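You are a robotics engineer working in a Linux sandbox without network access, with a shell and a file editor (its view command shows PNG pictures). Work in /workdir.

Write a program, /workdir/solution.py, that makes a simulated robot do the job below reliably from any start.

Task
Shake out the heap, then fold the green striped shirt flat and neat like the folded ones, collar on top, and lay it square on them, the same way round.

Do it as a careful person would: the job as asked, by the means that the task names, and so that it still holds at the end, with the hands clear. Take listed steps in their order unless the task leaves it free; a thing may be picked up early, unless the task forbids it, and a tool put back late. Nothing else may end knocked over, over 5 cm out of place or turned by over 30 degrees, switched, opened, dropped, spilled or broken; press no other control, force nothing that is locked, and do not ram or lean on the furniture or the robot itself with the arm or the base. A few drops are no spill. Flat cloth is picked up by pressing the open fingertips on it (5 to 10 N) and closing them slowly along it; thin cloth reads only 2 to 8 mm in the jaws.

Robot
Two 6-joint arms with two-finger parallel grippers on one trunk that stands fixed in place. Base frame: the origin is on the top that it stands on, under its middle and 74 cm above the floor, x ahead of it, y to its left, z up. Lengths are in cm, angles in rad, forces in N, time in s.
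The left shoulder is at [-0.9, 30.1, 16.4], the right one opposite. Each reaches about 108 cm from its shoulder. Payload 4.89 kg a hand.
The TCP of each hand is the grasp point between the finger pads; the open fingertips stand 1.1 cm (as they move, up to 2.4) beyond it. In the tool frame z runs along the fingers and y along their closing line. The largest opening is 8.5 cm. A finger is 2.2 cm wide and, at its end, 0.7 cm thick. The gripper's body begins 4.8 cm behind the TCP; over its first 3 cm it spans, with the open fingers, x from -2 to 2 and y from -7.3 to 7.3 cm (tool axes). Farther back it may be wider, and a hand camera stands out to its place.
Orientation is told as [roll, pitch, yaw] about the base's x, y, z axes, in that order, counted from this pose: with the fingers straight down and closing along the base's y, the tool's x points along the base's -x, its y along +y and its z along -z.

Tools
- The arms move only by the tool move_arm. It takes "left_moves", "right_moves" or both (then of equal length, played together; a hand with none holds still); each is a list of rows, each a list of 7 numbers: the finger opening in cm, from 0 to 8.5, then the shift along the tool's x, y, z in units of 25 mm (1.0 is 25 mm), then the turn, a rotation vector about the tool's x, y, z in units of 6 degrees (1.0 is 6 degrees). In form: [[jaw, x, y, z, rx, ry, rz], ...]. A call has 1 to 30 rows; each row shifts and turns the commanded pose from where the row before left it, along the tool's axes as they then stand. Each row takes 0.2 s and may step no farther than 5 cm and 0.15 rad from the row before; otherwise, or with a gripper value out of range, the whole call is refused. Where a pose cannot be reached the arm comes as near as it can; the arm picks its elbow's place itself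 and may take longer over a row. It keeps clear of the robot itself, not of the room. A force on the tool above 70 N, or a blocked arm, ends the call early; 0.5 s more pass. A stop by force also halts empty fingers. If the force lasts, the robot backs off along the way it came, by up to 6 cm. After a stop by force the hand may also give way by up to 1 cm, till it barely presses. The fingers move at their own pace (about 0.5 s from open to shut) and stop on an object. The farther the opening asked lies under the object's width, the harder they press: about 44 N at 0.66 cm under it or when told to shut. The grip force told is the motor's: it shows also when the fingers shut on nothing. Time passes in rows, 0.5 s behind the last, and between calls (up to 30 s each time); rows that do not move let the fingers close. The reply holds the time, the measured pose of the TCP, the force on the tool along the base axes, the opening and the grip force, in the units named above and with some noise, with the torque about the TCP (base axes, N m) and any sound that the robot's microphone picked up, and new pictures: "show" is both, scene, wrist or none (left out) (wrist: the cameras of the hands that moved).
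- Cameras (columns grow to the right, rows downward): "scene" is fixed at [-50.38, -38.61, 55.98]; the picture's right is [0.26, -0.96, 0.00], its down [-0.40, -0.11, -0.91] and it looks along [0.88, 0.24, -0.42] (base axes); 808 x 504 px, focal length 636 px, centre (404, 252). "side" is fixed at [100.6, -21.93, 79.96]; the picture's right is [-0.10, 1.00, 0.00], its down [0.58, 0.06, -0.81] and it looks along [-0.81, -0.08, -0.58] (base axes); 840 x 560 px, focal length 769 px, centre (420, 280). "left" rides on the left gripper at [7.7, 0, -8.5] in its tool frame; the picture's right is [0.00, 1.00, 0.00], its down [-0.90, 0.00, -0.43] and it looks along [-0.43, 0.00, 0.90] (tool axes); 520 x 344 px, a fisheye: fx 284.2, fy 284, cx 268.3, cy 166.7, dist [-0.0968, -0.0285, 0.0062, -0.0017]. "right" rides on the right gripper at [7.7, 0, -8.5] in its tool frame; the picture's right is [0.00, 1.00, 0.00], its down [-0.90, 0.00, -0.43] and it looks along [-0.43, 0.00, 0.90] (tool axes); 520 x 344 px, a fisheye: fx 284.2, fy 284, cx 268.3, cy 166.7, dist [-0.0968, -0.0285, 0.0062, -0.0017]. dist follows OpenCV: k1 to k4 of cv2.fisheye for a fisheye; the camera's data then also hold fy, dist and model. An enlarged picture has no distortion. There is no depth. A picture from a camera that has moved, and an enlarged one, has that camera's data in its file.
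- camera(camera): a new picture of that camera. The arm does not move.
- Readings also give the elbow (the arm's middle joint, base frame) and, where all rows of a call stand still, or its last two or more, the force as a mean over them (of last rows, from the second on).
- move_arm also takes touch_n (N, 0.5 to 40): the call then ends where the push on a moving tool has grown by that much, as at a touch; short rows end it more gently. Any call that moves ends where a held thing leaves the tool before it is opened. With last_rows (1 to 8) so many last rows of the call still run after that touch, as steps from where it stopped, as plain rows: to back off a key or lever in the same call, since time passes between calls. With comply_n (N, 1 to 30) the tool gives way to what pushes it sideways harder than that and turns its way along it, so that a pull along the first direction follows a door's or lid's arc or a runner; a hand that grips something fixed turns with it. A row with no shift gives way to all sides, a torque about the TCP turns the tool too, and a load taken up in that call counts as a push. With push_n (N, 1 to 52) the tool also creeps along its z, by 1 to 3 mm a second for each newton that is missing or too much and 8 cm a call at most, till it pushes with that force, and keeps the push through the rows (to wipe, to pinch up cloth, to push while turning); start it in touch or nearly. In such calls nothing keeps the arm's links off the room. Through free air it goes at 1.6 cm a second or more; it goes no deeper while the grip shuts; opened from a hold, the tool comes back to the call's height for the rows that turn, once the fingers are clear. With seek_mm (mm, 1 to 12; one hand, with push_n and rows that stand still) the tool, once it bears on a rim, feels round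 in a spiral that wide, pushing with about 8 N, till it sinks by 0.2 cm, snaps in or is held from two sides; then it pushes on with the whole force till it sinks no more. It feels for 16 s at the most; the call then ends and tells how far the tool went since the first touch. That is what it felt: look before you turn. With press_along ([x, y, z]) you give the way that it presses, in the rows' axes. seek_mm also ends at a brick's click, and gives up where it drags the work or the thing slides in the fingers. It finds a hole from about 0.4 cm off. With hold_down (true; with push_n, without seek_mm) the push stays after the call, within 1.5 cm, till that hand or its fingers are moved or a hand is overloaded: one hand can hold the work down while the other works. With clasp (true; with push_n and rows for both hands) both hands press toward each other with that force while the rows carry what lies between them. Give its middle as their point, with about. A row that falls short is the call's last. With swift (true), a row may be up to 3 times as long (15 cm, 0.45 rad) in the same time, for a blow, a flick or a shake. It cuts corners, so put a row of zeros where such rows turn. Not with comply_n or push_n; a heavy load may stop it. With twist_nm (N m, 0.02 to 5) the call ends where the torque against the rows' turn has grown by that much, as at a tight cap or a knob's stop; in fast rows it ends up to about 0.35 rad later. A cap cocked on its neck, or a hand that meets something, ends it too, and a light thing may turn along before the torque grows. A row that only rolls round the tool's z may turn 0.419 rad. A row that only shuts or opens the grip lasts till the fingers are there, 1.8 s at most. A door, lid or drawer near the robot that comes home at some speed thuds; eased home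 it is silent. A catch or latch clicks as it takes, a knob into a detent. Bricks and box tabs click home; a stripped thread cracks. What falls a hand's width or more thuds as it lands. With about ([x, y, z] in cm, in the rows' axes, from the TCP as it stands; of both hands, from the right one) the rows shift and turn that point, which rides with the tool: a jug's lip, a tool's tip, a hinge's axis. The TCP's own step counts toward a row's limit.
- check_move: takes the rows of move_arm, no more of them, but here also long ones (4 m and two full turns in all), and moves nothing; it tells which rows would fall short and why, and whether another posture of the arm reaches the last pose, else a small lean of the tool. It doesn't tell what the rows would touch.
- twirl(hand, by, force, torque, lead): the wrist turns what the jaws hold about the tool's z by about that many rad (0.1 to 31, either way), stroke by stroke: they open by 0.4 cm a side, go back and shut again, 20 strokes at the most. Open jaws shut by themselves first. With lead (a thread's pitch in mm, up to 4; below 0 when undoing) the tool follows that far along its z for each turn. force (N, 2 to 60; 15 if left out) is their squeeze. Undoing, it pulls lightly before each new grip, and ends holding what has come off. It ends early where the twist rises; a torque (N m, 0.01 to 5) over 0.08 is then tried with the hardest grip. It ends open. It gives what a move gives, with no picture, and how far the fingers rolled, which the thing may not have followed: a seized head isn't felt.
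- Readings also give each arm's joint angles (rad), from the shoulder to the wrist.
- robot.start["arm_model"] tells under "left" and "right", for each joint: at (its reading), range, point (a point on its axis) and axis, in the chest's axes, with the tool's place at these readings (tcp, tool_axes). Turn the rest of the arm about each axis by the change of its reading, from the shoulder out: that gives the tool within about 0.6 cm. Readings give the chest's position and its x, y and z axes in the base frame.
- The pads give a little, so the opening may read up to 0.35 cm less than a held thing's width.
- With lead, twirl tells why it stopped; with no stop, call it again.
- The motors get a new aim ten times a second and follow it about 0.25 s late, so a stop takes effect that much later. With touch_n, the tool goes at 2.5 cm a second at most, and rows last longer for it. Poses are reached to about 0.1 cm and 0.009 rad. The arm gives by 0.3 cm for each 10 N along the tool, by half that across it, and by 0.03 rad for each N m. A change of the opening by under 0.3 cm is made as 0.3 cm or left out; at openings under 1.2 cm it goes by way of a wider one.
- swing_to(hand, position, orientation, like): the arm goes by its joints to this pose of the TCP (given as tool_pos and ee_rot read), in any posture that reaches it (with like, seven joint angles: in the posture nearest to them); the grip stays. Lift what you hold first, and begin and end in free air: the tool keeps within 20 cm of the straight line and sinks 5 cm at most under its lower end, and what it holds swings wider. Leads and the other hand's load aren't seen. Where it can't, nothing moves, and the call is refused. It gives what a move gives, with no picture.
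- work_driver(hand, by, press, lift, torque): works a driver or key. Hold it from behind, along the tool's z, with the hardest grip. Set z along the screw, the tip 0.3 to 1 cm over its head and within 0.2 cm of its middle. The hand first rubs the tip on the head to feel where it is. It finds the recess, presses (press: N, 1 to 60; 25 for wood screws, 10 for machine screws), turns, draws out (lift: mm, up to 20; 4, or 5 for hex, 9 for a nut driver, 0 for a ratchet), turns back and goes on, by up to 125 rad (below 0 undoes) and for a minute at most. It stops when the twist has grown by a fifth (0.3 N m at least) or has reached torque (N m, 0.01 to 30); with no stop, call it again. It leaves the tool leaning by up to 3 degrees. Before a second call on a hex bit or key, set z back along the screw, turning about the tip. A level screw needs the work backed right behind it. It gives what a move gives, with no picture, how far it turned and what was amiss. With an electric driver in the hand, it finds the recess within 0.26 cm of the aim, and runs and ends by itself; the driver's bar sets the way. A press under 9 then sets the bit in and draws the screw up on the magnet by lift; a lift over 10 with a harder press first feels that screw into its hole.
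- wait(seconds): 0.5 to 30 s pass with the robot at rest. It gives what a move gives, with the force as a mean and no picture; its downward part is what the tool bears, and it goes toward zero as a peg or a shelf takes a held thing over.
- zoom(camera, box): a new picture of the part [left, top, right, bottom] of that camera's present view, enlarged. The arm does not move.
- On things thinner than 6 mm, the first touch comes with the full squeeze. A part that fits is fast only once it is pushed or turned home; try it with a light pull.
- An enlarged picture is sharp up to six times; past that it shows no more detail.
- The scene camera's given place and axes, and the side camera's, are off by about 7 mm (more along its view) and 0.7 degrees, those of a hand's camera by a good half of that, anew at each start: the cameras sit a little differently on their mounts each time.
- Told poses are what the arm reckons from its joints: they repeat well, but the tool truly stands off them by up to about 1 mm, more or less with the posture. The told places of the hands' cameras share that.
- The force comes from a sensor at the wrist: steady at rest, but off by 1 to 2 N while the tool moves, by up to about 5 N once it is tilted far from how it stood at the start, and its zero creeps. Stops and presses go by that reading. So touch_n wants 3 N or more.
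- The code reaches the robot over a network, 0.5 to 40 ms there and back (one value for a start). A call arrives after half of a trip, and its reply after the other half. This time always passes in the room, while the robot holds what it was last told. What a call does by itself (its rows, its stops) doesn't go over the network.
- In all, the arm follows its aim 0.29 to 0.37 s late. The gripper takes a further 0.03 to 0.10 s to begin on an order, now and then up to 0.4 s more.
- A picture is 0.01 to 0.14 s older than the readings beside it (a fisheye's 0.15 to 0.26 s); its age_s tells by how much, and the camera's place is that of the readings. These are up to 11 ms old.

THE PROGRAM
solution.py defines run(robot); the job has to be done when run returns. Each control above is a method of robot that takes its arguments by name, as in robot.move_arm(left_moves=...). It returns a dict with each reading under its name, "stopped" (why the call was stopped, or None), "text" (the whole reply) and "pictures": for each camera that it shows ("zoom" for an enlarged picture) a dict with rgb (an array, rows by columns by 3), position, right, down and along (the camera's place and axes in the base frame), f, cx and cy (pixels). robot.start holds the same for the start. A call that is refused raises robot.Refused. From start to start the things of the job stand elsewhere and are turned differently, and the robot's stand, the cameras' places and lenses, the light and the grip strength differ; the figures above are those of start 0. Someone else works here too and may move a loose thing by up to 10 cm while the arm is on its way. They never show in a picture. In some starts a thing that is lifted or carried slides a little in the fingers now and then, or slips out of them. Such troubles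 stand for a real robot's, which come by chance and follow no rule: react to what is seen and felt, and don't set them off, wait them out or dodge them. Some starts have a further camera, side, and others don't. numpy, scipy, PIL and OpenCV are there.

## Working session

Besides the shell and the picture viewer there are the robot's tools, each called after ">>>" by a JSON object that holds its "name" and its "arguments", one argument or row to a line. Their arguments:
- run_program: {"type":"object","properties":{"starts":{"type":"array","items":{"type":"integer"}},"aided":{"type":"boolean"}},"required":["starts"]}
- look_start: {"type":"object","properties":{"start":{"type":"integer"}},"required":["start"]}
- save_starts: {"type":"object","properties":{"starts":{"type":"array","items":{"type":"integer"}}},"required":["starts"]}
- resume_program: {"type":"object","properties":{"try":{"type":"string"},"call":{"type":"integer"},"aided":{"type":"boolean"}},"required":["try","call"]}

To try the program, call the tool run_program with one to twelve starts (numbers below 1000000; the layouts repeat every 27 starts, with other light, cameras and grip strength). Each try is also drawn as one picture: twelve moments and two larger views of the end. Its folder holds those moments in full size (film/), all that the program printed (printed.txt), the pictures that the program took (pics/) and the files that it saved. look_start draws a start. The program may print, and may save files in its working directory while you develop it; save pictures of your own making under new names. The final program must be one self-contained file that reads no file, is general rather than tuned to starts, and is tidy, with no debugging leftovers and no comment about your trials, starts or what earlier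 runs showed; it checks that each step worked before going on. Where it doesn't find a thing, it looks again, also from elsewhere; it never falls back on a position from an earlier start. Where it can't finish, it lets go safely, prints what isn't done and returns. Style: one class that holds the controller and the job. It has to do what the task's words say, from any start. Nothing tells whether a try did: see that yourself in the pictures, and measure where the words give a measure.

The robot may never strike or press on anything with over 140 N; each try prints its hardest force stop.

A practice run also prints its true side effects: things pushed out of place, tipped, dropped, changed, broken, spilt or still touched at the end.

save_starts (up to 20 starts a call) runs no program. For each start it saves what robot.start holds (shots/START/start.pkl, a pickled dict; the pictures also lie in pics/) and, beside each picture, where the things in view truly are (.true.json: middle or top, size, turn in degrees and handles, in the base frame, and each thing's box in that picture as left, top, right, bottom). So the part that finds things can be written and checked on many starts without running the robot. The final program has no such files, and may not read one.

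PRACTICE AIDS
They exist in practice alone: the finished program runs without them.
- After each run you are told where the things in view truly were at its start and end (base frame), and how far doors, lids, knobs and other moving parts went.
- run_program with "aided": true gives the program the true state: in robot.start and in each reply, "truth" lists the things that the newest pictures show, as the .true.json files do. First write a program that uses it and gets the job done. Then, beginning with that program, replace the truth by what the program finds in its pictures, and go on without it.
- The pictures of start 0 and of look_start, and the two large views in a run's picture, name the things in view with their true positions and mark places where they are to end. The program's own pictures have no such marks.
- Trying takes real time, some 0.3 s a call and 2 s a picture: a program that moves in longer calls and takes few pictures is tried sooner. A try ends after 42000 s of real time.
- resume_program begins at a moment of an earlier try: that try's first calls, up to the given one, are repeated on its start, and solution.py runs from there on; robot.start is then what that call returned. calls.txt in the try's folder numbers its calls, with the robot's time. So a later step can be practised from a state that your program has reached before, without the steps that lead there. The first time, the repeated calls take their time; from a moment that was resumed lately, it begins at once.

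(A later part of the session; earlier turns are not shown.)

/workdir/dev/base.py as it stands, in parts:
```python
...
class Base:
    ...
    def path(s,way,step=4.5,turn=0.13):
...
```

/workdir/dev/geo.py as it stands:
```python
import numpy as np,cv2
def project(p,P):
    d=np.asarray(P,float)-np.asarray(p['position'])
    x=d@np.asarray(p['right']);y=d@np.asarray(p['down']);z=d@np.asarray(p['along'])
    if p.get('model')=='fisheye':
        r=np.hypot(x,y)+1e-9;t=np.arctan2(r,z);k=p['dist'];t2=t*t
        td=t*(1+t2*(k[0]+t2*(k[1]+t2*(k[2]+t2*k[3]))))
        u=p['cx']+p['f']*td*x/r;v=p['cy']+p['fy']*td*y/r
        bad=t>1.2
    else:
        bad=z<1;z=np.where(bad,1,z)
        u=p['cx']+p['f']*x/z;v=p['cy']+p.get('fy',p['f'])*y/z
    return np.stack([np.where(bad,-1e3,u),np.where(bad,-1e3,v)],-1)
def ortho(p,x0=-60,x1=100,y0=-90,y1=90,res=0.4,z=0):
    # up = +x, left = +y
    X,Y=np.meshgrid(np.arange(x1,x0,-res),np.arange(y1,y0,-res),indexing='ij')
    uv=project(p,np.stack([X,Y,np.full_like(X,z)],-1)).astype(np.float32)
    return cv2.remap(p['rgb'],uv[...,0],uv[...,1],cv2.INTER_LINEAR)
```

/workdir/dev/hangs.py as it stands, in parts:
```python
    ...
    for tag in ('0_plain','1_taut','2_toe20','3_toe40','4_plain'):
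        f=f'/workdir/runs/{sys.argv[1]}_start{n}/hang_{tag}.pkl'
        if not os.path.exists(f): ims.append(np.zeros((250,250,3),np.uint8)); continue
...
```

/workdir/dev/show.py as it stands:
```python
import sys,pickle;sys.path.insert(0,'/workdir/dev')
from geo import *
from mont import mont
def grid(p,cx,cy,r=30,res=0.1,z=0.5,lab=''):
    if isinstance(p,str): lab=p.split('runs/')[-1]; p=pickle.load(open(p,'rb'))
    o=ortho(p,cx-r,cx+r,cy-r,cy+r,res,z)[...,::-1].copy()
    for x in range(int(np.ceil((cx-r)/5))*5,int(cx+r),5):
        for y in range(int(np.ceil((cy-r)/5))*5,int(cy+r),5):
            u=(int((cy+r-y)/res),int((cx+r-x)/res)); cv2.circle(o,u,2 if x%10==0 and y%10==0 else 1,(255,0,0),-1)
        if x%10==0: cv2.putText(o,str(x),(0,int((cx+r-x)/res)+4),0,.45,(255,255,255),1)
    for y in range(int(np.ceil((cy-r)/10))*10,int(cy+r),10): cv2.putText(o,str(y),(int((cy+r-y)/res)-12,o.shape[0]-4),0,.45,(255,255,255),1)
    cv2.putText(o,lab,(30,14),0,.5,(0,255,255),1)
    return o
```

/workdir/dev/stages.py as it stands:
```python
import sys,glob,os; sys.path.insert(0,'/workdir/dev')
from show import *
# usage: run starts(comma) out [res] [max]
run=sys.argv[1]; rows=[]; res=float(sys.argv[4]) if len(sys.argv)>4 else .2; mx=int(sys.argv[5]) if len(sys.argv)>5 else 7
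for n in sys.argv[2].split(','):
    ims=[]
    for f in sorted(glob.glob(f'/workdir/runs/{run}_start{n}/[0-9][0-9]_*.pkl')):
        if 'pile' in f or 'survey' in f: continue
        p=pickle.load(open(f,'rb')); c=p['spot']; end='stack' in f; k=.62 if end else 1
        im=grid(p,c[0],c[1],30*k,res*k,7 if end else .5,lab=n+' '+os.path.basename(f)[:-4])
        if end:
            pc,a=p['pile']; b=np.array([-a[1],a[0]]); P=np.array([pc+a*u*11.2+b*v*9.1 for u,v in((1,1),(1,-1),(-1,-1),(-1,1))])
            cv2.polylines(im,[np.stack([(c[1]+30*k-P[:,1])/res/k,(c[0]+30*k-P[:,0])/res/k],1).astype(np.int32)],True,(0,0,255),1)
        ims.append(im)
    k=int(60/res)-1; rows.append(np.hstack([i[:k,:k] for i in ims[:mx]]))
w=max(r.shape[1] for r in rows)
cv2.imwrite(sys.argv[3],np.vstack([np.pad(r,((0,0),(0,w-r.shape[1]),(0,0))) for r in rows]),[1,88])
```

```bash
cd /workdir; for n in 14 16 10 12 19 2; do echo == $n; cut -d'|' -f1 runs/018_start$n/log.txt | grep -E "cost|seen|SHORT|shut" | cut -c1-200; done
cat > dev/ends.py <<'E'
import sys,glob,json,pickle,os; sys.path.insert(0,'/workdir/dev')
from geo import *
# run starts out [n]: side-camera crops of the last n moments, and the last wrist view
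rows=[]; N=int(sys.argv[4]) if len(sys.argv)>4 else 1; S=380 if N<3 else 330
def crop(f,P,r):
    p=json.load(open(f[:-3]+'json')); p=p.get('camera',p); im=cv2.imread(f); u,v=project(p,P); k=p['f']*r/np.linalg.norm(np.array(p['position'])-P); h=S/2
    M=np.array([[h/k,0,h-u*h/k],[0,h/k,h-v*h/k]]); return cv2.warpAffine(im,M,(S,S),flags=cv2.INTER_CUBIC)
for n in sys.argv[2].split(','):
    d=f'/workdir/runs/{sys.argv[1]}_start{n}' if '_' not in n else '/workdir/runs/'+n.replace('_','_start'); z=sorted(glob.glob(d+'/[0-9][0-9]_drape.pkl'))
    if not z: continue
    p=pickle.load(open(z[-1],'rb')); c,a=p['pile']; fs=sorted(glob.glob(d+f"/pics/*_{os.environ.get('CAM','side')}.png"))[1:] or sorted(glob.glob(d+'/pics/*_scene.png'))[1:]
    b=np.array([-a[1],a[0]]); g=np.linspace(17,-17,S); XY=c+g[:,None,None]*a+g[None,:,None]*b
    uv=project(p,np.concatenate([XY,np.full((S,S,1),7.3)],-1)).astype(np.float32); top=cv2.remap(p['rgb'],uv[...,0],uv[...,1],cv2.INTER_CUBIC)[...,::-1].copy()
    for m,col in((0,(0,0,255)),(2.5,(255,0,0))): cv2.rectangle(top,(int((17-9.1-m)*S/34),int((17-11.2-m)*S/34)),(int((17+9.1+m)*S/34),int((17+11.2+m)*S/34)),col,1)
    cv2.putText(top,n,(4,16),0,.6,(0,255,255),1)
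    ims=[crop(f,np.r_[c,5+4*min(i,4)],17+2*i) for i,f in enumerate(fs[::-1][:N])][::-1]+[top]
    rows.append((np.vstack if N<3 else np.hstack)(ims))
cv2.imwrite(sys.argv[3],(np.hstack if N<3 else np.vstack)(rows),[1,88])
E
python dev/ends.py 018 14,10,12 /tmp/e.jpg 5; sed -i "s/end='stack' in f/end='drape' in f/" dev/stages.py; python dev/stages.py 018 14,16,10,12,2 /tmp/s.jpg .25 7
```

```text
== 14
[shake cost 0.5 left sw0 [0 0]/[ 0 15] right sw0 [0 0]/[-15 -14]] t=6 r=27 
[shut True] t=17 r=168 l:[33.8 -6.6  2.6] w=0.44 g=42 F=[ 0 -2  8] r:[ 50.5 -18.7   2.7] w=0.4 g=10 F=[ 2 -1  4] 
[seen flat 0.67/0.65 area 956 [[-16.2, 15.6], [-19.9, 16.4], None] u [ 0.7 30.1]] t=34 r=512 
[spread cost 1.1 right sw0 [0 0]/[-15   0] left sw0 [0 0]/[-15   0]] t=34 r=515 
[shut True] t=48 r=641 l:[33.  -3.   2.6] w=0.48 g=10 F=[-1  2  6] r:[ 50.8 -19.2   2.6] w=0.32 g=14 F=[1 0 4] 
[seen flat 0.93/0.80 area 1396 [[-14.9, 15.5], [-15.9, 16.1], [-23.8, 17.4]] u [ 0.1 42.9]] t=64 r=874 
[halve cost 0.3 right sw0 [0 0]/[  0 -15] left sw0 [0 0]/[  0 -15]] t=64 r=876 
[shut True] t=77 r=990 l:[35.7 -8.   2.6] w=0.36 g=42 F=[0 0 6] r:[ 48.  -28.5   2.6] w=0.4 g=6 F=[ 1 -1  6] 
[seen halved 0.50/0.95 area 785 [None, [-16.2, 16.1], [-19.9, 20.9]] u [20.2 43.3]] t=89 r=1262 
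[drape cost 1.9 left sw0 [15  0]/[ 0 45] right sw0 [0 0]/[ 0 15]] t=92 r=1274 
[shut True] t=104 r=1411 l:[ 53.1 -16.4   2.9] w=0.8 g=11 F=[-2 -2 12] r:[ 45.3 -29.8   2.8] w=0.76 g=13 F=[ 1  4 14] 
== 16
[shake cost 0.7 left sw0 [15  0]/[15  0] right sw0 [0 0]/[-15 -14]] t=6 r=26 
[shut True] t=18 r=157 l:[ 40.5 -22.8   2.8] w=0.32 g=26 F=[ 0 -2  5] r:[ 60.  -30.1   3. ] w=0.48 g=38 F=[2 0 4] 
[seen flat 0.70/0.69 area 967 [[-16.1, 15.5], [-19.0, 17.5], None] u [ 0.6 30.7]] t=36 r=556 
[spread cost 1.4 right sw0 [0 0]/[-15   0] left sw0 [0 0]/[-15   0]] t=36 r=558 
[shut True] t=50 r=678 l:[ 49.5 -21.8   2.6] w=0.32 g=7 F=[-1  2  6] r:[ 54.6 -45.5   2.7] w=0.45 g=10 F=[ 0 -2  5] 
[seen flat 0.88/0.78 area 1315 [[-15.1, 14.0], [-15.9, 15.7], [-18.2, 17.4]] u [ 0.3 42.3]] t=66 r=875 
[halve cost 0.2 right sw0 [0 0]/[  0 -15] left sw0 [0 0]/[  0 -15]] t=66 r=878 
[shut True] t=77 r=960 l:[ 38.7 -22.5   2.6] w=0.35 g=14 F=[ 0 -2  6] r:[ 58.9 -35.5   2.7] w=0.35 g=12 F=[2 0 4] 
[seen halved 0.52/0.92 area 807 [None, [-16.0, 15.8], [-19.5, 19.4]] u [19.3 43.5]] t=88 r=1210 
[shake cost 0.4 left sw0 [0 0]/[ 15 -14] right sw0 [0 0]/[-15 -14]] t=88 r=1212 
[shut True] t=99 r=1310 l:[ 25.8 -10.    2.8] w=0.64 g=5 F=[ 1 -1  7] r:[ 55.2 -32.    2.7] w=0.32 g=7 F=[1 0 3] 
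[seen flat 0.78/0.65 area 1092 [[-16.0, 15.9], [-16.0, 16.6], [-19.9, -9.5]] u [ 0.4 34.4]] t=118 r=1602 
[spread cost 1.4 right sw0 [0 0]/[-15   0] left sw0 [0 0]/[-15   0]] t=118 r=1604 
[shut True] t=133 r=1750 l:[ 46.5 -26.6   2.7] w=0.4 g=13 F=[0 2 8] r:[ 50.3 -50.5   2.7] w=0.4 g=5 F=[ 0 -1  5] 
[seen flat 0.91/0.78 area 1374 [[-15.8, 15.3], [-16.0, 16.0], [-19.7, 17.9]] u [ 0.3 42.7]] t=149 r=1973 
[halve cost 0.3 right sw0 [0 0]/[  0 -15] left sw0 [0 0]/[  0 -15]] t=149 r=1975 
[shut True] t=161 r=2065 l:[ 36.8 -22.2   2.6] w=0.35 g=10 F=[ 0 -2  6] r:[ 57.6 -34.4   2.6] w=0.35 g=10 F=[ 2 -1  7] 
== 10
[shake cost 0.6 left sw0 [0 0]/[ 15 -14] right sw0 [0 0]/[-15 -14]] t=6 r=27 
[shut True] t=17 r=131 l:[ 36.8 -17.6   2.7] w=0.59 g=6 F=[ 1 -1  6] r:[ 53.2 -29.4   2.6] w=0.38 g=4 F=[0 0 3] 
[seen halved 0.60/0.65 area 939 [[-20.1, -15.8], [-15.8, 15.6], [-15.9, 15.8]] u [ 4.1 37.1]] t=37 r=477 
[spread cost 1.1 right sw0 [0 0]/[-15   0] left sw0 [0 0]/[-15   0]] t=37 r=480 
[shut True] t=51 r=578 l:[ 40.9 -20.7   2.7] w=0.24 g=14 F=[0 2 6] r:[ 51.3 -42.5   2.7] w=0.32 g=10 F=[ 0 -2  5] 
[seen flat 0.92/0.76 area 1419 [[-14.1, 16.1], [-15.2, 16.3], [-23.2, 20.5]] u [ 0.2 42.9]] t=66 r=747 
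[halve cost 0.7 right sw0 [0 0]/[  0 -15] left sw0 [0 0]/[  0 -15]] t=66 r=749 
[shut True] t=80 r=842 l:[34.4 -6.   2.7] w=0.35 g=16 F=[ 1 -2  5] r:[ 49.2 -20.1   2.7] w=0.35 g=16 F=[-2  1  6] 
[seen halved 0.48/0.94 area 751 [None, [-15.5, 15.8], [-18.0, 20.5]] u [20.3 43.6]] t=93 r=1022 
[drape cost 0.9 left sw0 [15  0]/[15 14] right sw0 [0 0]/[ 0 15]] t=96 r=1035 
[shut True] t=106 r=1240 l:[ 47.9 -18.7   3. ] w=0.63 g=7 F=[1 0 9] r:[ 37.1 -29.6   2.9] w=0.63 g=16 F=[-2 -2 11] 
== 12
[shake cost 4.2 right sw0 [0 0]/[ 15 -14] left sw0 [-15   0]/[ 0 15]] t=7 r=29 
[shut True] t=20 r=192 l:[ 29.2 -30.6   2.5] w=0.29 g=39 F=[ 2 -2  4] r:[ 16.4 -15.2   2.7] w=0.4 g=38 F=[-1  1  6] 
[seen halved 0.55/0.59 area 898  u [ 5.  37.1]] t=41 r=559 
[spread cost 2.4 right sw0 [0 0]/[-15   0] left sw0 [0 0]/[-15   0]] t=41 r=560 
[shut True] t=59 r=675 l:[18.6 -6.2  2.6] w=0.32 g=39 F=[0 1 5] r:[ 38.6 -19.4   2.6] w=0.25 g=38 F=[ 2 -1  5] 
[seen flat 0.89/0.77 area 1298 [[-14.8, 15.0], [-15.6, 15.5], [-16.8, 18.3]] u [ 0.4 42.6]] t=76 r=889 
[halve cost 0.8 right sw0 [0 0]/[  0 -15] left sw0 [0 0]/[  0 -15]] t=76 r=893 
[shut True] t=96 r=1045 l:[ 16.  -13.6   2.6] w=0.36 g=39 F=[ 2 -1  5] r:[ 40.5 -14.7   2.6] w=0.36 g=38 F=[-2  0  6] 
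[seen halved 0.48/0.93 area 751 [None, [-16.0, 15.5], [-20.2, 18.3]] u [19.8 43.3]] t=108 r=1304 
[drape cost 3.4 right sw0 [15  0]/[ 15 -14] left sw0 [0 0]/[ 0 30]] t=112 r=1314 
[shut True] t=124 r=1467 l:[20.1 -9.7  2.7] w=0.68 g=12 F=[ 3  0 12] r:[36.  -5.   2.9] w=0.65 g=17 F=[-3 -2 18] 
== 19
[shake cost 12.6 left sw-45 [11 11]/[  0 -21] right sw-45 [21 21]/[-31 -11]] t=8 r=60 
[shut True] t=26 r=285 l:[ 13.9 -13.7   2.8] w=0.35 g=9 F=[ 0 -2  6] r:[ 22.6 -31.9   3.1] w=0.33 g=20 F=[0 1 4] 
[SHORT None ] t=38 r=556 l:[  1.7 -15.6   8.4] w=0.35 g=8 F=[0 0 1] r:[ 28.2 -45.6   6.7] w=0.29 g=19 F=[0 1 1] 
== 2
[shake cost 11.7 left sw-45 [-30 -30]/[-11  11] right sw0 [0 0]/[0 0]] t=6 r=33 
[shut False] t=27 r=297 l:[13.5 26.9  3.6] w=0.0 g=28 F=[ 0 -4  4] r:[27.9 13.7  2.7] w=0.32 g=35 F=[-1  2  6] 
[seen halved 0.21/0.39 area 284  u [19.  41.6]] t=32 r=356 
[shake cost 13.5 left sw90 [  0 -45]/[0 0] right sw0 [0 0]/[0 0]] t=32 r=361 
[shut False] t=51 r=576 l:[12.3 26.8  3.6] w=0.0 g=26 F=[-1 -5  3] r:[29.8 17.9  2.6] w=0.32 g=35 F=[-2  0  6] 
[seen halved 0.22/0.41 area 293  u [19.2 41.9]] t=56 r=624 
[shake cost 11.6 left sw-45 [-30 -30]/[-11  11] right sw0 [0 0]/[0 0]] t=56 r=629 
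[shut False] t=75 r=835 l:[13.7 27.2  3.6] w=0.0 g=26 F=[ 0 -4  4] r:[28.1 13.3  2.6] w=0.32 g=35 F=[0 2 6] 
[seen halved 0.22/0.41 area 292  u [19.  41.9]] t=80 r=884 
[shake cost 13.5 left sw90 [  0 -45]/[0 0] right sw0 [0 0]/[0 0]] t=80 r=890 
[shut False] t=98 r=1159 l:[12.3 26.8  3.8] w=0.0 g=28 F=[-1 -5  4] r:[29.8 17.8  2.7] w=0.44 g=10 F=[-1  1  5] 
[seen halved 0.22/0.41 area 296  u [19.  41.6]] t=104 r=1227 
[shake cost 8.4 right sw-45 [-21 -21]/[-41  -3] left sw0 [-15   0]/[-15   0]] t=104 r=1232 
[shut True] t=121 r=1402 l:[28.4 12.8  2.8] w=0.36 g=15 F=[1 0 4] r:[13.6 27.5  3. ] w=0.2 g=6 F=[-1  2  7] 
[seen halved 0.30/0.60 area 943  u [25.2 54.2]] t=138 r=1714 
[spread cost 1.1 right sw0 [0 0]/[15  0] left sw0 [0 0]/[15  0]] t=138 r=1717 
[shut True] t=153 r=1826 l:[31.2 25.1  2.6] w=0.36 g=10 F=[-2  1  6] r:[49.8  9.8  2.6] w=0.36 g=6 F=[ 0 -2  7] 
```

View /tmp/e.jpg

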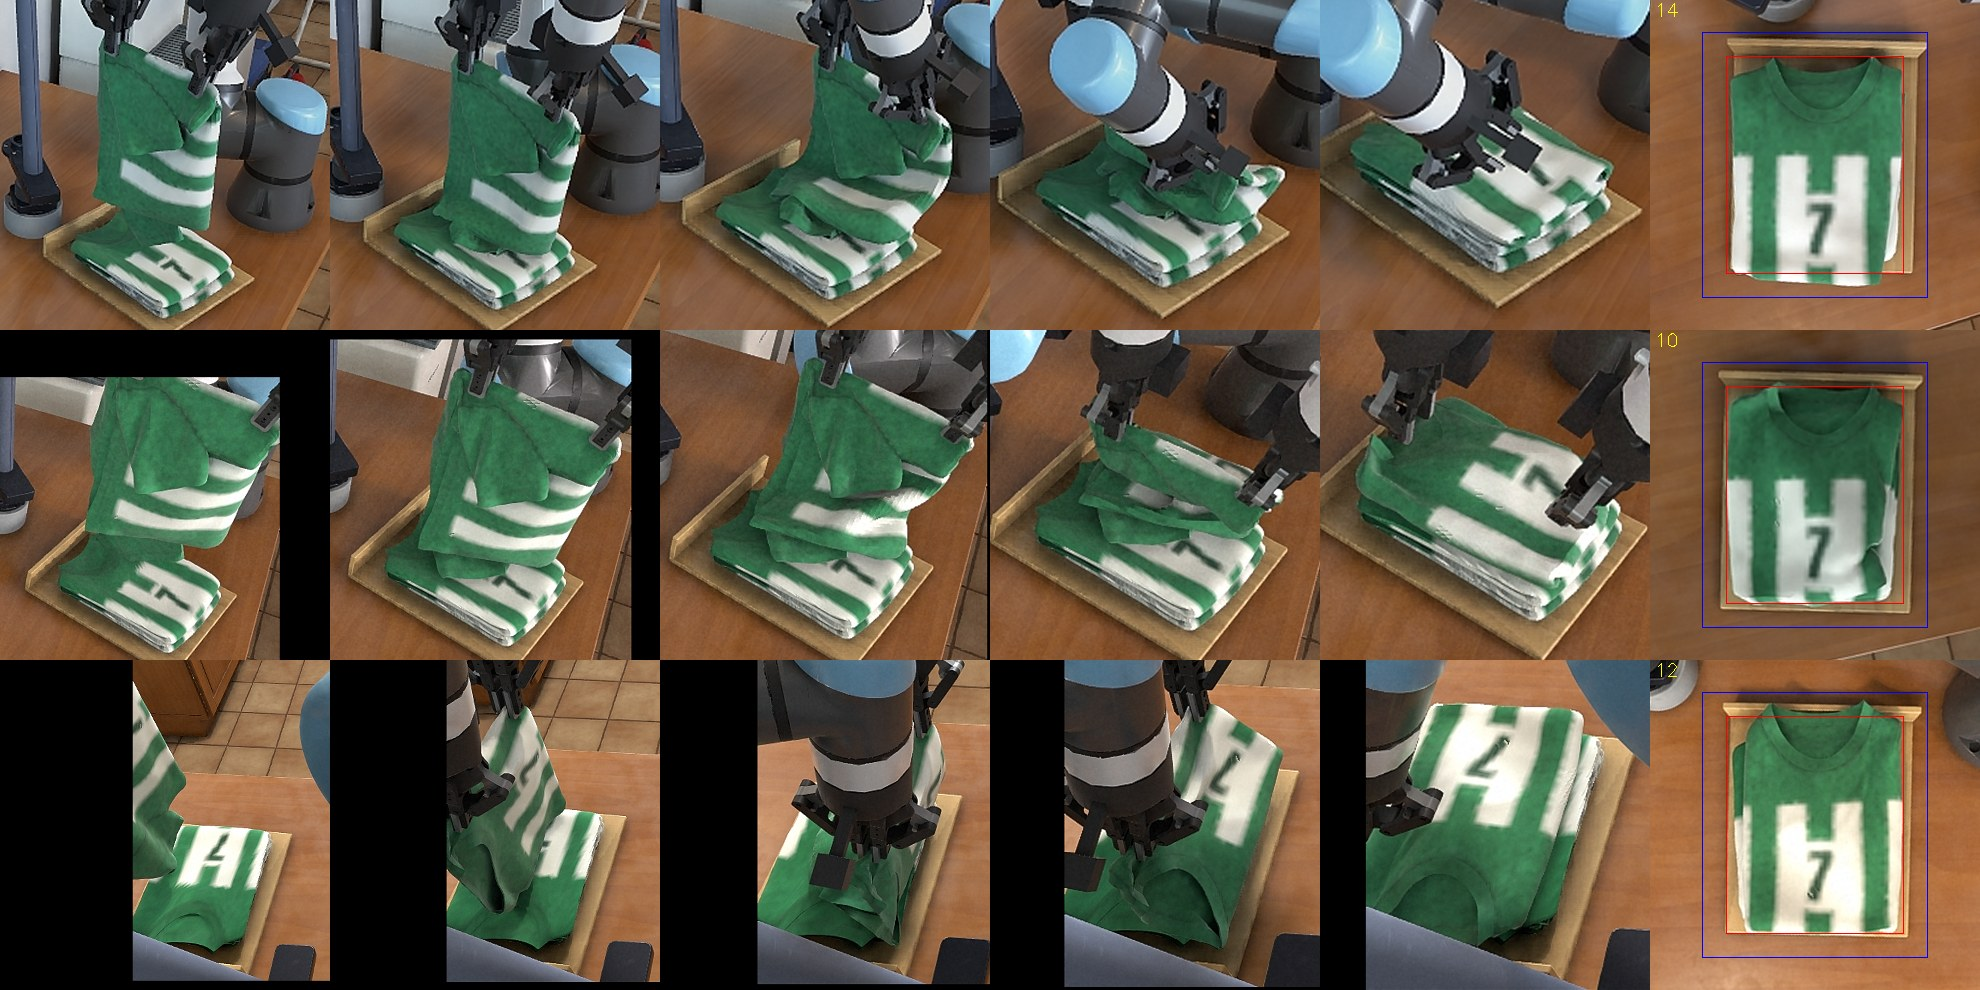

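View /tmp/s.jpg

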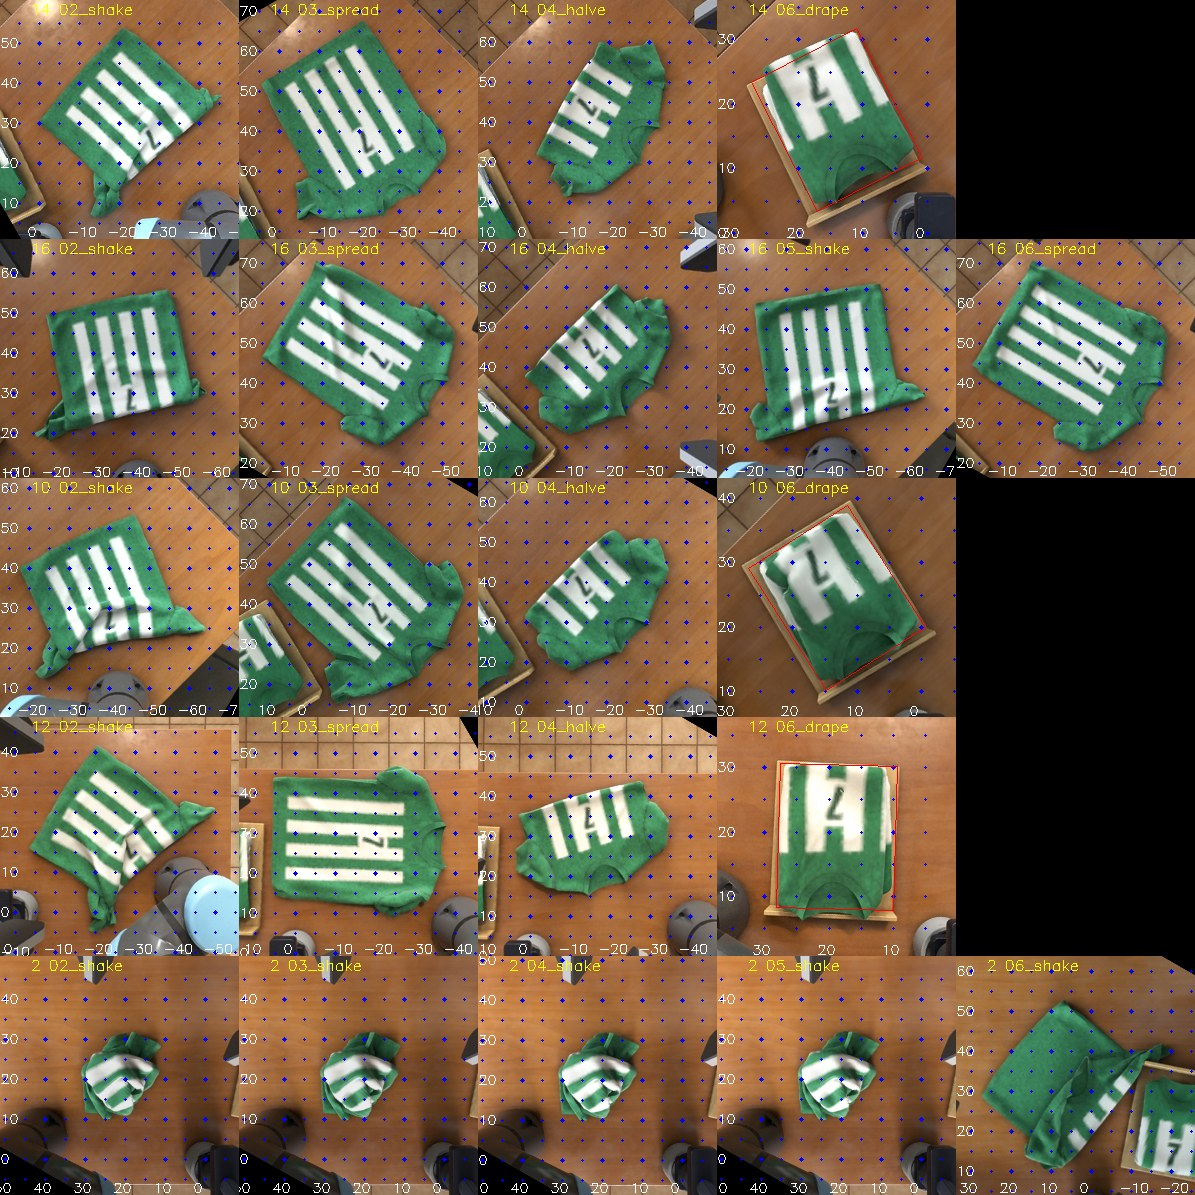

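```bash
cd /workdir; cp -r src src_v8; (echo; echo "VARIANTS={}"; cat dev/log_tail.py) > /tmp/tail0.py; TAIL=/tmp/tail0.py TB=60 OMP_NUM_THREADS=1 timeout 570 python dev/sim.py $(seq 0 26) | cut -c1-230; cat > dev/costs.sh <<'E'
for n in "$@"; do echo -n "$n: "; grep -E " cost " /tmp/mock_start$n/log.txt | sed -E 's/\] t=.*//; s/^\[//; s/ cost//; s/left/L/g; s/right/R/g; s/ +/ /g; s/\[ /[/g; s/ sw0//g; s/\/\[[^]]*\]//g' | tr '\n' '|'; echo; done
E
bash dev/costs.sh $(seq 0 26)
```

```text
0 t=104 cpu=25  half+ [20 35] 120 | flat+ [41 44] 150 | halved+ [38 42] 90 | pack [0.1 0. ] face 1 side -1
1 t=99 cpu=13  half+ [ 32 -16] -135 | flat+ [ 35 -22] 180 | halved+ [ 34 -14] -135 | pack [ 0.2 -0. ] face 1 side 1
2 t=105 cpu=17  half- [35  5] -135 | flat+ [44  8] 0 | halved+ [51  5] -15 | pack [ 0.2 -0. ] face 1 side 1
3 t=105 cpu=11  half+ [ 32 -19] -135 | flat+ [ 32 -10] -135 | halved+ [ 34 -14] -135 | pack [ 0.1 -0. ] face 1 side 1
4 t=99 cpu=12  half+ [ 32 -19] -135 | flat+ [ 32 -10] -135 | halved+ [ 34 -11] -135 | pack [ 0.2 -0. ] face 1 side 1
5 t=101 cpu=18  half+ [ 17 -10] -180 | flat+ [ 29 -16] -90 | halved+ [ 23 -14] -105 | pack [ 0.2 -0. ] face 1 side 1
6 t=104 cpu=13  half+ [ 26 -16] -135 | flat+ [ 26 -13] 165 | halved+ [ 31 -10] 165 | pack [ 0.2 -0. ] face 1 side 1
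7 t=104 cpu=17 (-0.7, 6, "('cam', 'fing')") half+ [32 44] 165 | flat+ [53 35] 150 | halved+ [41 36] 90 | pack [ 0.2 -0. ] face 1 side -1
8 t=97 cpu=12  half+ [ 32 -19] -135 | flat+ [ 32 -10] -135 | halved+ [ 34 -14] -135 | pack [ 0.1 -0.1] face 1 side 1
9 t=98 cpu=12  half+ [ 32 -16] -135 | flat+ [ 35 -22] 180 | halved+ [ 34 -14] -135 | pack [ 0.2 -0. ] face 1 side 1
10 t=98 cpu=14  half+ [ 35 -16] -150 | flat+ [ 41 -28] -120 | halved+ [ 41 -26] -105 | pack [ 0.2 -0. ] face 1 side 1
11 t=106 cpu=15  half+ [ 26 -16] -135 | flat+ [26 -7] -105 | halved+ [ 23 -17] -105 | pack [-0.1 -0. ] face 1 side 1
12 t=103 cpu=15  half+ [ 20 -25] -135 | flat+ [ 26 -16] -90 | halved+ [ 23 -14] -105 | pack [ 0.2 -0. ] face 1 side 1
13 t=108 cpu=16  half- [35  8] -135 | flat+ [44  5] -45 | halved+ [51  2] -30 | pack [ 0.2 -0. ] face 1 side 1
14 t=103 cpu=12  half+ [ 32 -19] -135 | flat+ [ 41 -19] -150 | halved+ [ 41 -20] -120 | pack [ 0.2 -0. ] face 1 side 1
15 t=92 cpu=14  half+ [ 38 -34] -165 | flat+ [ 50 -31] -150 | halved+ [ 43 -23] -135 | pack [0.2 0. ] face 1 side 1
16 t=92 cpu=13  half+ [ 38 -34] -165 | flat+ [ 47 -22] -135 | halved+ [ 43 -17] -135 | pack [ 0.2 -0. ] face 1 side 1
17 t=101 cpu=16  half- [35 -4] -135 | flat+ [41  5] -30 | halved+ [51  2] -30 | pack [ 0.2 -0.1] face 1 side 1
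18 t=108 cpu=17  half+ [29 -7] 150 | flat+ [29 -4] 120 | halved+ [ 25 -10] -165 | pack [0.2 0. ] face 1 side 1
19 t=115 cpu=18  half+ [ 20 -25] -135 | flat+ [ 29 -19] -90 | halved+ [ 30 -13] -0 | pack [ 0.3 -0. ] face 1 side 1
20 t=112 cpu=14  half+ [29 -4] 150 | flat+ [29 -4] 120 | halved+ [ 25 -10] -165 | pack [0.2 0. ] face 1 side 1
21 t=107 cpu=14  half+ [ 20 -22] -135 | flat+ [ 29 -19] -90 | halved+ [ 33 -13] -0 | pack [ 0.3 -0. ] face 1 side 1
22 t=97 cpu=12  half+ [ 32 -19] -135 | flat+ [ 32 -10] -135 | halved+ [ 38 -11] -105 | pack [ 0.1 -0. ] face 1 side 1
23 t=102 cpu=14  half+ [ 26 -16] -135 | flat+ [ 32 -19] -90 | halved+ [ 29 -20] -120 | pack [-0.1 -0. ] face 1 side 1
24 t=108 cpu=18  half+ [14 -7] 165 | flat+ [ 29 -16] -90 | halved+ [ 27 -14] -45 | pack [ 0.2 -0. ] face 1 side 1
25 t=100 cpu=13  half+ [ 32 -19] -135 | flat+ [ 35 -13] -135 | halved+ [ 37 -20] -135 | pack [ 0.1 -0. ] face 1 side 1
26 t=101 cpu=14  half+ [ 26 -16] -135 | flat+ [ 32 -19] -90 | halved+ [ 33 -17] -45 | pack [ 0.2 -0. ] face 1 side 1
0: shake 19.2 R sw90 [0 45] L [30 0]|spread 6.9 R [-30 0] L [0 0]|halve 1.7 R [0 0] L [0 0]|drape 1.0 R [15 0] L [0 0]|
1: shake 1.0 L [15 0] R [0 0]|spread 2.1 R [0 0] L [0 0]|halve 0.3 R [0 0] L [0 0]|drape 4.0 L [15 0] R [0 0]|
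2: shake 6.4 L [-30 0] R [-30 0]|spread 0.8 R [0 0] L [0 0]|halve 0.2 L [0 0] R [0 0]|drape 1.8 L [15 0] R [0 0]|
3: shake 1.1 L [15 0] R [0 0]|spread 1.2 R [0 0] L [0 0]|halve 0.2 R [0 0] L [0 0]|drape 2.6 L [15 0] R [0 0]|
4: shake 1.1 R [15 0] L [0 0]|spread 1.2 R [0 0] L [0 0]|halve 0.2 R [0 0] L [0 0]|drape 2.2 L [15 0] R [0 0]|
5: shake 4.5 L [15 0] R sw-45 [11 11]|spread 5.4 R [-15 0] L [0 0]|halve 2.4 L [15 0] R [15 0]|drape 1.9 L [15 0] R [0 0]|
6: shake 2.1 L [15 0] R [0 0]|spread 1.4 R [0 0] L [0 0]|halve 0.9 R [-15 0] L [0 0]|drape 1.5 R [15 0] L [0 0]|
7: shake 14.3 L [0 0] R sw-45 [30 30]|spread 1.4 R [0 0] L [0 0]|halve 1.3 R [0 0] L [0 0]|drape 0.9 R [15 0] L [0 0]|
8: shake 1.1 L [15 0] R [0 0]|spread 1.2 R [0 0] L [0 0]|halve 0.3 R [0 0] L [0 0]|drape 2.6 L [15 0] R [0 0]|
9: shake 1.0 L [15 0] R [0 0]|spread 2.1 R [0 0] L [0 0]|halve 0.3 R [0 0] L [0 0]|drape 3.5 L [15 0] R [0 0]|
10: shake 0.9 L [15 0] R [0 0]|spread 1.6 R [0 0] L [0 0]|halve 0.4 R [0 0] L [0 0]|drape 0.8 L [15 0] R [0 0]|
11: shake 2.1 L [15 0] R [0 0]|spread 2.2 L [-15 0] R [0 0]|halve 2.7 L [15 0] R [15 0]|drape 3.5 L [15 0] R [0 0]|
12: shake 5.0 R [0 0] L [-30 0]|spread 3.9 R [0 0] L [0 0]|halve 2.4 L [15 0] R [15 0]|drape 3.0 L [15 0] R [0 0]|
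13: shake 6.4 L sw45 [-21 21] R [-15 0]|spread 0.7 R [0 0] L [0 0]|halve 0.3 L [0 0] R [0 0]|drape 1.8 L [15 0] R [0 0]|
14: shake 1.0 L [15 0] R [0 0]|spread 1.2 R [0 0] L [0 0]|halve 0.2 R [0 0] L [0 0]|drape 1.8 L [15 0] R [0 0]|
15: shake 1.0 L [15 0] R [0 0]|spread 1.3 R [0 0] L [0 0]|halve 0.2 R [0 0] L [0 0]|drape 1.1 L [15 0] R [0 0]|
16: shake 1.1 L [15 0] R [0 0]|spread 1.1 R [0 0] L [0 0]|halve 0.2 R [0 0] L [0 0]|drape 1.0 L [15 0] R [0 0]|
17: shake 7.4 L [-30 0] R [-30 0]|spread 0.7 R [0 0] L [0 0]|halve 0.2 L [0 0] R [0 0]|drape 1.5 L [15 0] R [0 0]|
18: shake 5.0 L sw45 [-21 21] R [-15 0]|spread 0.7 R [0 0] L [0 0]|halve 1.8 R [-15 0] L [0 0]|drape 9.6 R [30 0] L [0 0]|
19: shake 13.8 R sw45 [30 -30] L [-15 0]|spread 2.7 R [0 0] L [0 0]|halve 2.5 L [0 0] R [15 0]|drape 3.3 R sw20 [14 -5] L [0 0]|
20: shake 3.1 R [30 0] L [15 0]|spread 0.7 R [0 0] L [0 0]|halve 1.8 R [-15 0] L [0 0]|drape 8.7 R [30 0] L [0 0]|
21: shake 2.4 L [15 0] R [0 0]|spread 3.1 R [0 0] L [0 0]|halve 2.0 L [0 0] R [15 0]|drape 2.4 R [15 0] L [0 0]|
22: shake 1.1 L [15 0] R [0 0]|spread 1.2 R [0 0] L [0 0]|halve 0.2 R [0 0] L [0 0]|drape 1.5 L [15 0] R [0 0]|
23: shake 2.2 L [15 0] R [0 0]|spread 1.3 R [0 0] L [0 0]|halve 1.7 L [0 0] R [0 0]|drape 2.6 L [15 0] R [0 0]|
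24: shake 5.6 L [30 0] R [30 0]|spread 7.3 R [-30 0] L [0 0]|halve 1.6 L [0 0] R [0 0]|drape 1.7 L [15 0] R [0 0]|
25: shake 1.2 R [15 0] L [0 0]|spread 1.5 R [0 0] L [0 0]|halve 0.3 R [0 0] L [0 0]|drape 1.1 L [15 0] R [0 0]|
26: shake 2.1 L [15 0] R [0 0]|spread 1.3 R [0 0] L [0 0]|halve 1.5 L [0 0] R [15 0]|drape 1.2 L [15 0] R [0 0]|
```

View /workdir/dev/m1.jpg

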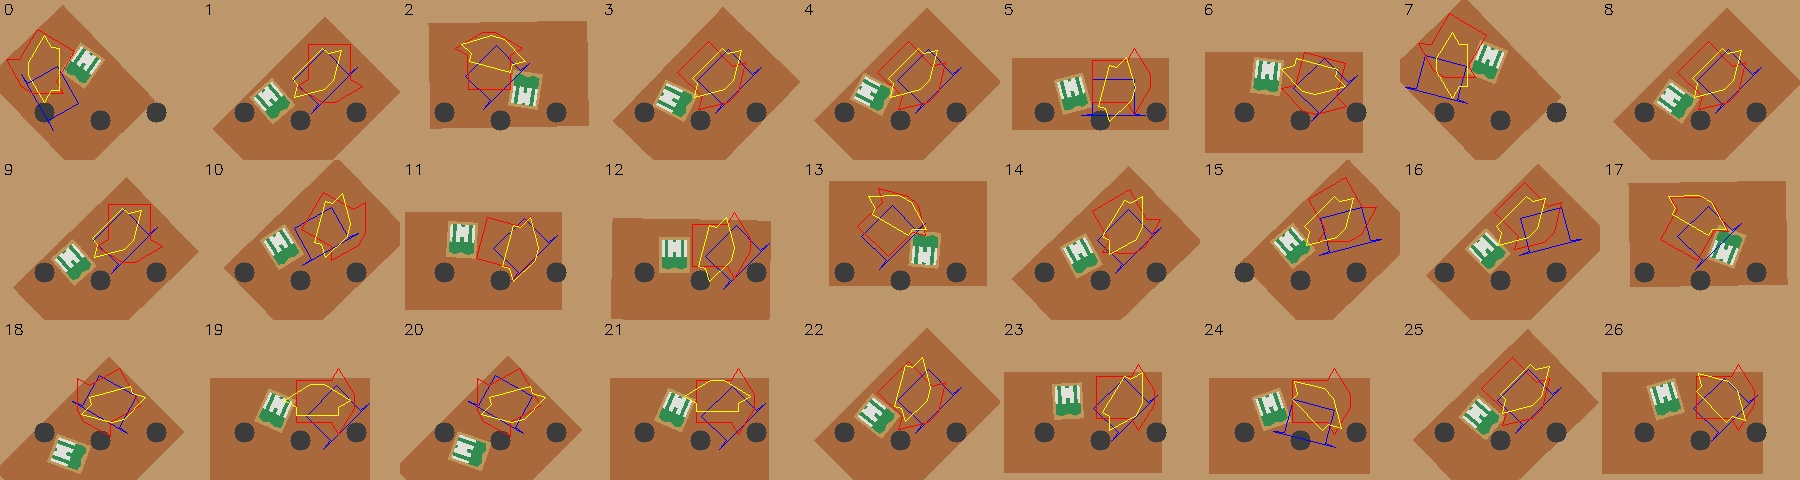

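```bash
cd /workdir; cut -d'|' -f1 runs/018_start19/log.txt | cut -c1-200; grep -E "push|shut" runs/018_start2/log.txt | cut -d'|' -f1 | head -8; python - <<'E'
import cv2,numpy as np,glob
f=sorted(glob.glob('/workdir/runs/018_start19/film/*.png')); g=sorted(glob.glob('/workdir/runs/018_start19/pics/*side.png')); h=sorted(glob.glob('/workdir/runs/018_start2/film/*.png'))
print(f[-3:],h[:4])
cv2.imwrite('/tmp/a.jpg',np.hstack([cv2.resize(cv2.imread(x),(600,400)) for x in (f[-1],g[-1],h[2])]))
E
```

```text
[look survey] t=8 r=53 
[shake cost 12.6 left sw-45 [11 11]/[  0 -21] right sw-45 [21 21]/[-31 -11]] t=8 r=60 
[push] t=22 r=146 l:[ 13.8 -13.8   3.1] w=3.48 g=0 F=[ 0 -1  1] r:[ 22.7 -31.6   3. ] w=3.52 g=0 F=[2 0 5] 
[push] t=23 r=182 l:[ 13.8 -14.    2.7] w=3.48 g=1 F=[1 0 3] r:[ 22.7 -31.6   3. ] w=3.56 g=0 F=[2 1 6] 
[push] t=25 r=221 l:[ 13.8 -14.    2.6] w=3.52 g=1 F=[1 0 6] r:[ 22.7 -31.6   3. ] w=3.56 g=0 F=[2 1 6] 
[shut True] t=26 r=285 l:[ 13.9 -13.7   2.8] w=0.35 g=9 F=[ 0 -2  6] r:[ 22.6 -31.9   3.1] w=0.33 g=20 F=[0 1 4] 
[stretch] t=32 r=436 l:[20.4  2.9 47.4] w=0.35 g=8 F=[1 0 0] r:[ 47.9 -24.6  47.4] w=0.29 g=19 F=[0 1 0] 
[hang] t=34 r=473 l:[20.4  3.  47.4] w=0.35 g=8 F=[0 0 0] r:[ 47.9 -24.6  47.4] w=0.29 g=19 F=[0 1 0] 
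[SHORT None ] t=38 r=556 l:[  1.7 -15.6   8.4] w=0.35 g=8 F=[0 0 1] r:[ 28.2 -45.6   6.7] w=0.29 g=19 F=[0 1 1] 
[laid] t=39 r=585 l:[ -3.6 -21.    3.7] w=0.35 g=9 F=[0 1 1] r:[ 25.1 -49.2   3.5] w=0.29 g=19 F=[0 2 1] 
[free] t=41 r=611 
[push] t=21 r=120 l:[13.5 26.8  3.3] w=3.52 g=0 F=[ 0 -4  6] r:[27.7 13.8  2.6] w=3.48 g=0 F=[-1  1  6] 
[push] t=22 r=158 l:[13.5 26.8  3.3] w=3.52 g=0 F=[ 0 -4  5] r:[27.8 13.8  2.6] w=3.48 g=0 F=[-2  1  5] 
[push] t=24 r=197 l:[13.5 26.8  3.3] w=3.52 g=0 F=[ 0 -3  6] r:[27.8 13.8  2.6] w=3.48 g=1 F=[-1  0  5] 
[push] t=25 r=251 l:[13.5 26.8  3.3] w=3.52 g=0 F=[ 0 -3  5] r:[27.7 13.8  2.6] w=3.48 g=0 F=[-1 -1  6] 
[shut False] t=27 r=297 l:[13.5 26.9  3.6] w=0.0 g=28 F=[ 0 -4  4] r:[27.9 13.7  2.7] w=0.32 g=35 F=[-1  2  6] 
[push] t=45 r=447 l:[12.3 26.7  3.4] w=3.52 g=0 F=[-1 -5  5] r:[29.5 18.   2.6] w=3.56 g=0 F=[-1 -1  5] 
[push] t=46 r=478 l:[12.3 26.7  3.4] w=3.52 g=0 F=[-1 -5  5] r:[29.5 18.   2.6] w=3.56 g=0 F=[-1  0  5] 
[push] t=48 r=507 l:[12.3 26.6  3.4] w=3.52 g=0 F=[-1 -4  4] r:[29.5 18.   2.6] w=3.56 g=0 F=[-1 -1  7] 
['/workdir/runs/018_start19/film/09_38s.png', '/workdir/runs/018_start19/film/10_38s.png', '/workdir/runs/018_start19/film/11_41s.png'] ['/workdir/runs/018_start2/film/00_0s.png', '/workdir/runs/018_start2/film/01_18s.png', '/workdir/runs/018_start2/film/02_32s.png', '/workdir/runs/018_start2/film/03_42s.png']
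```

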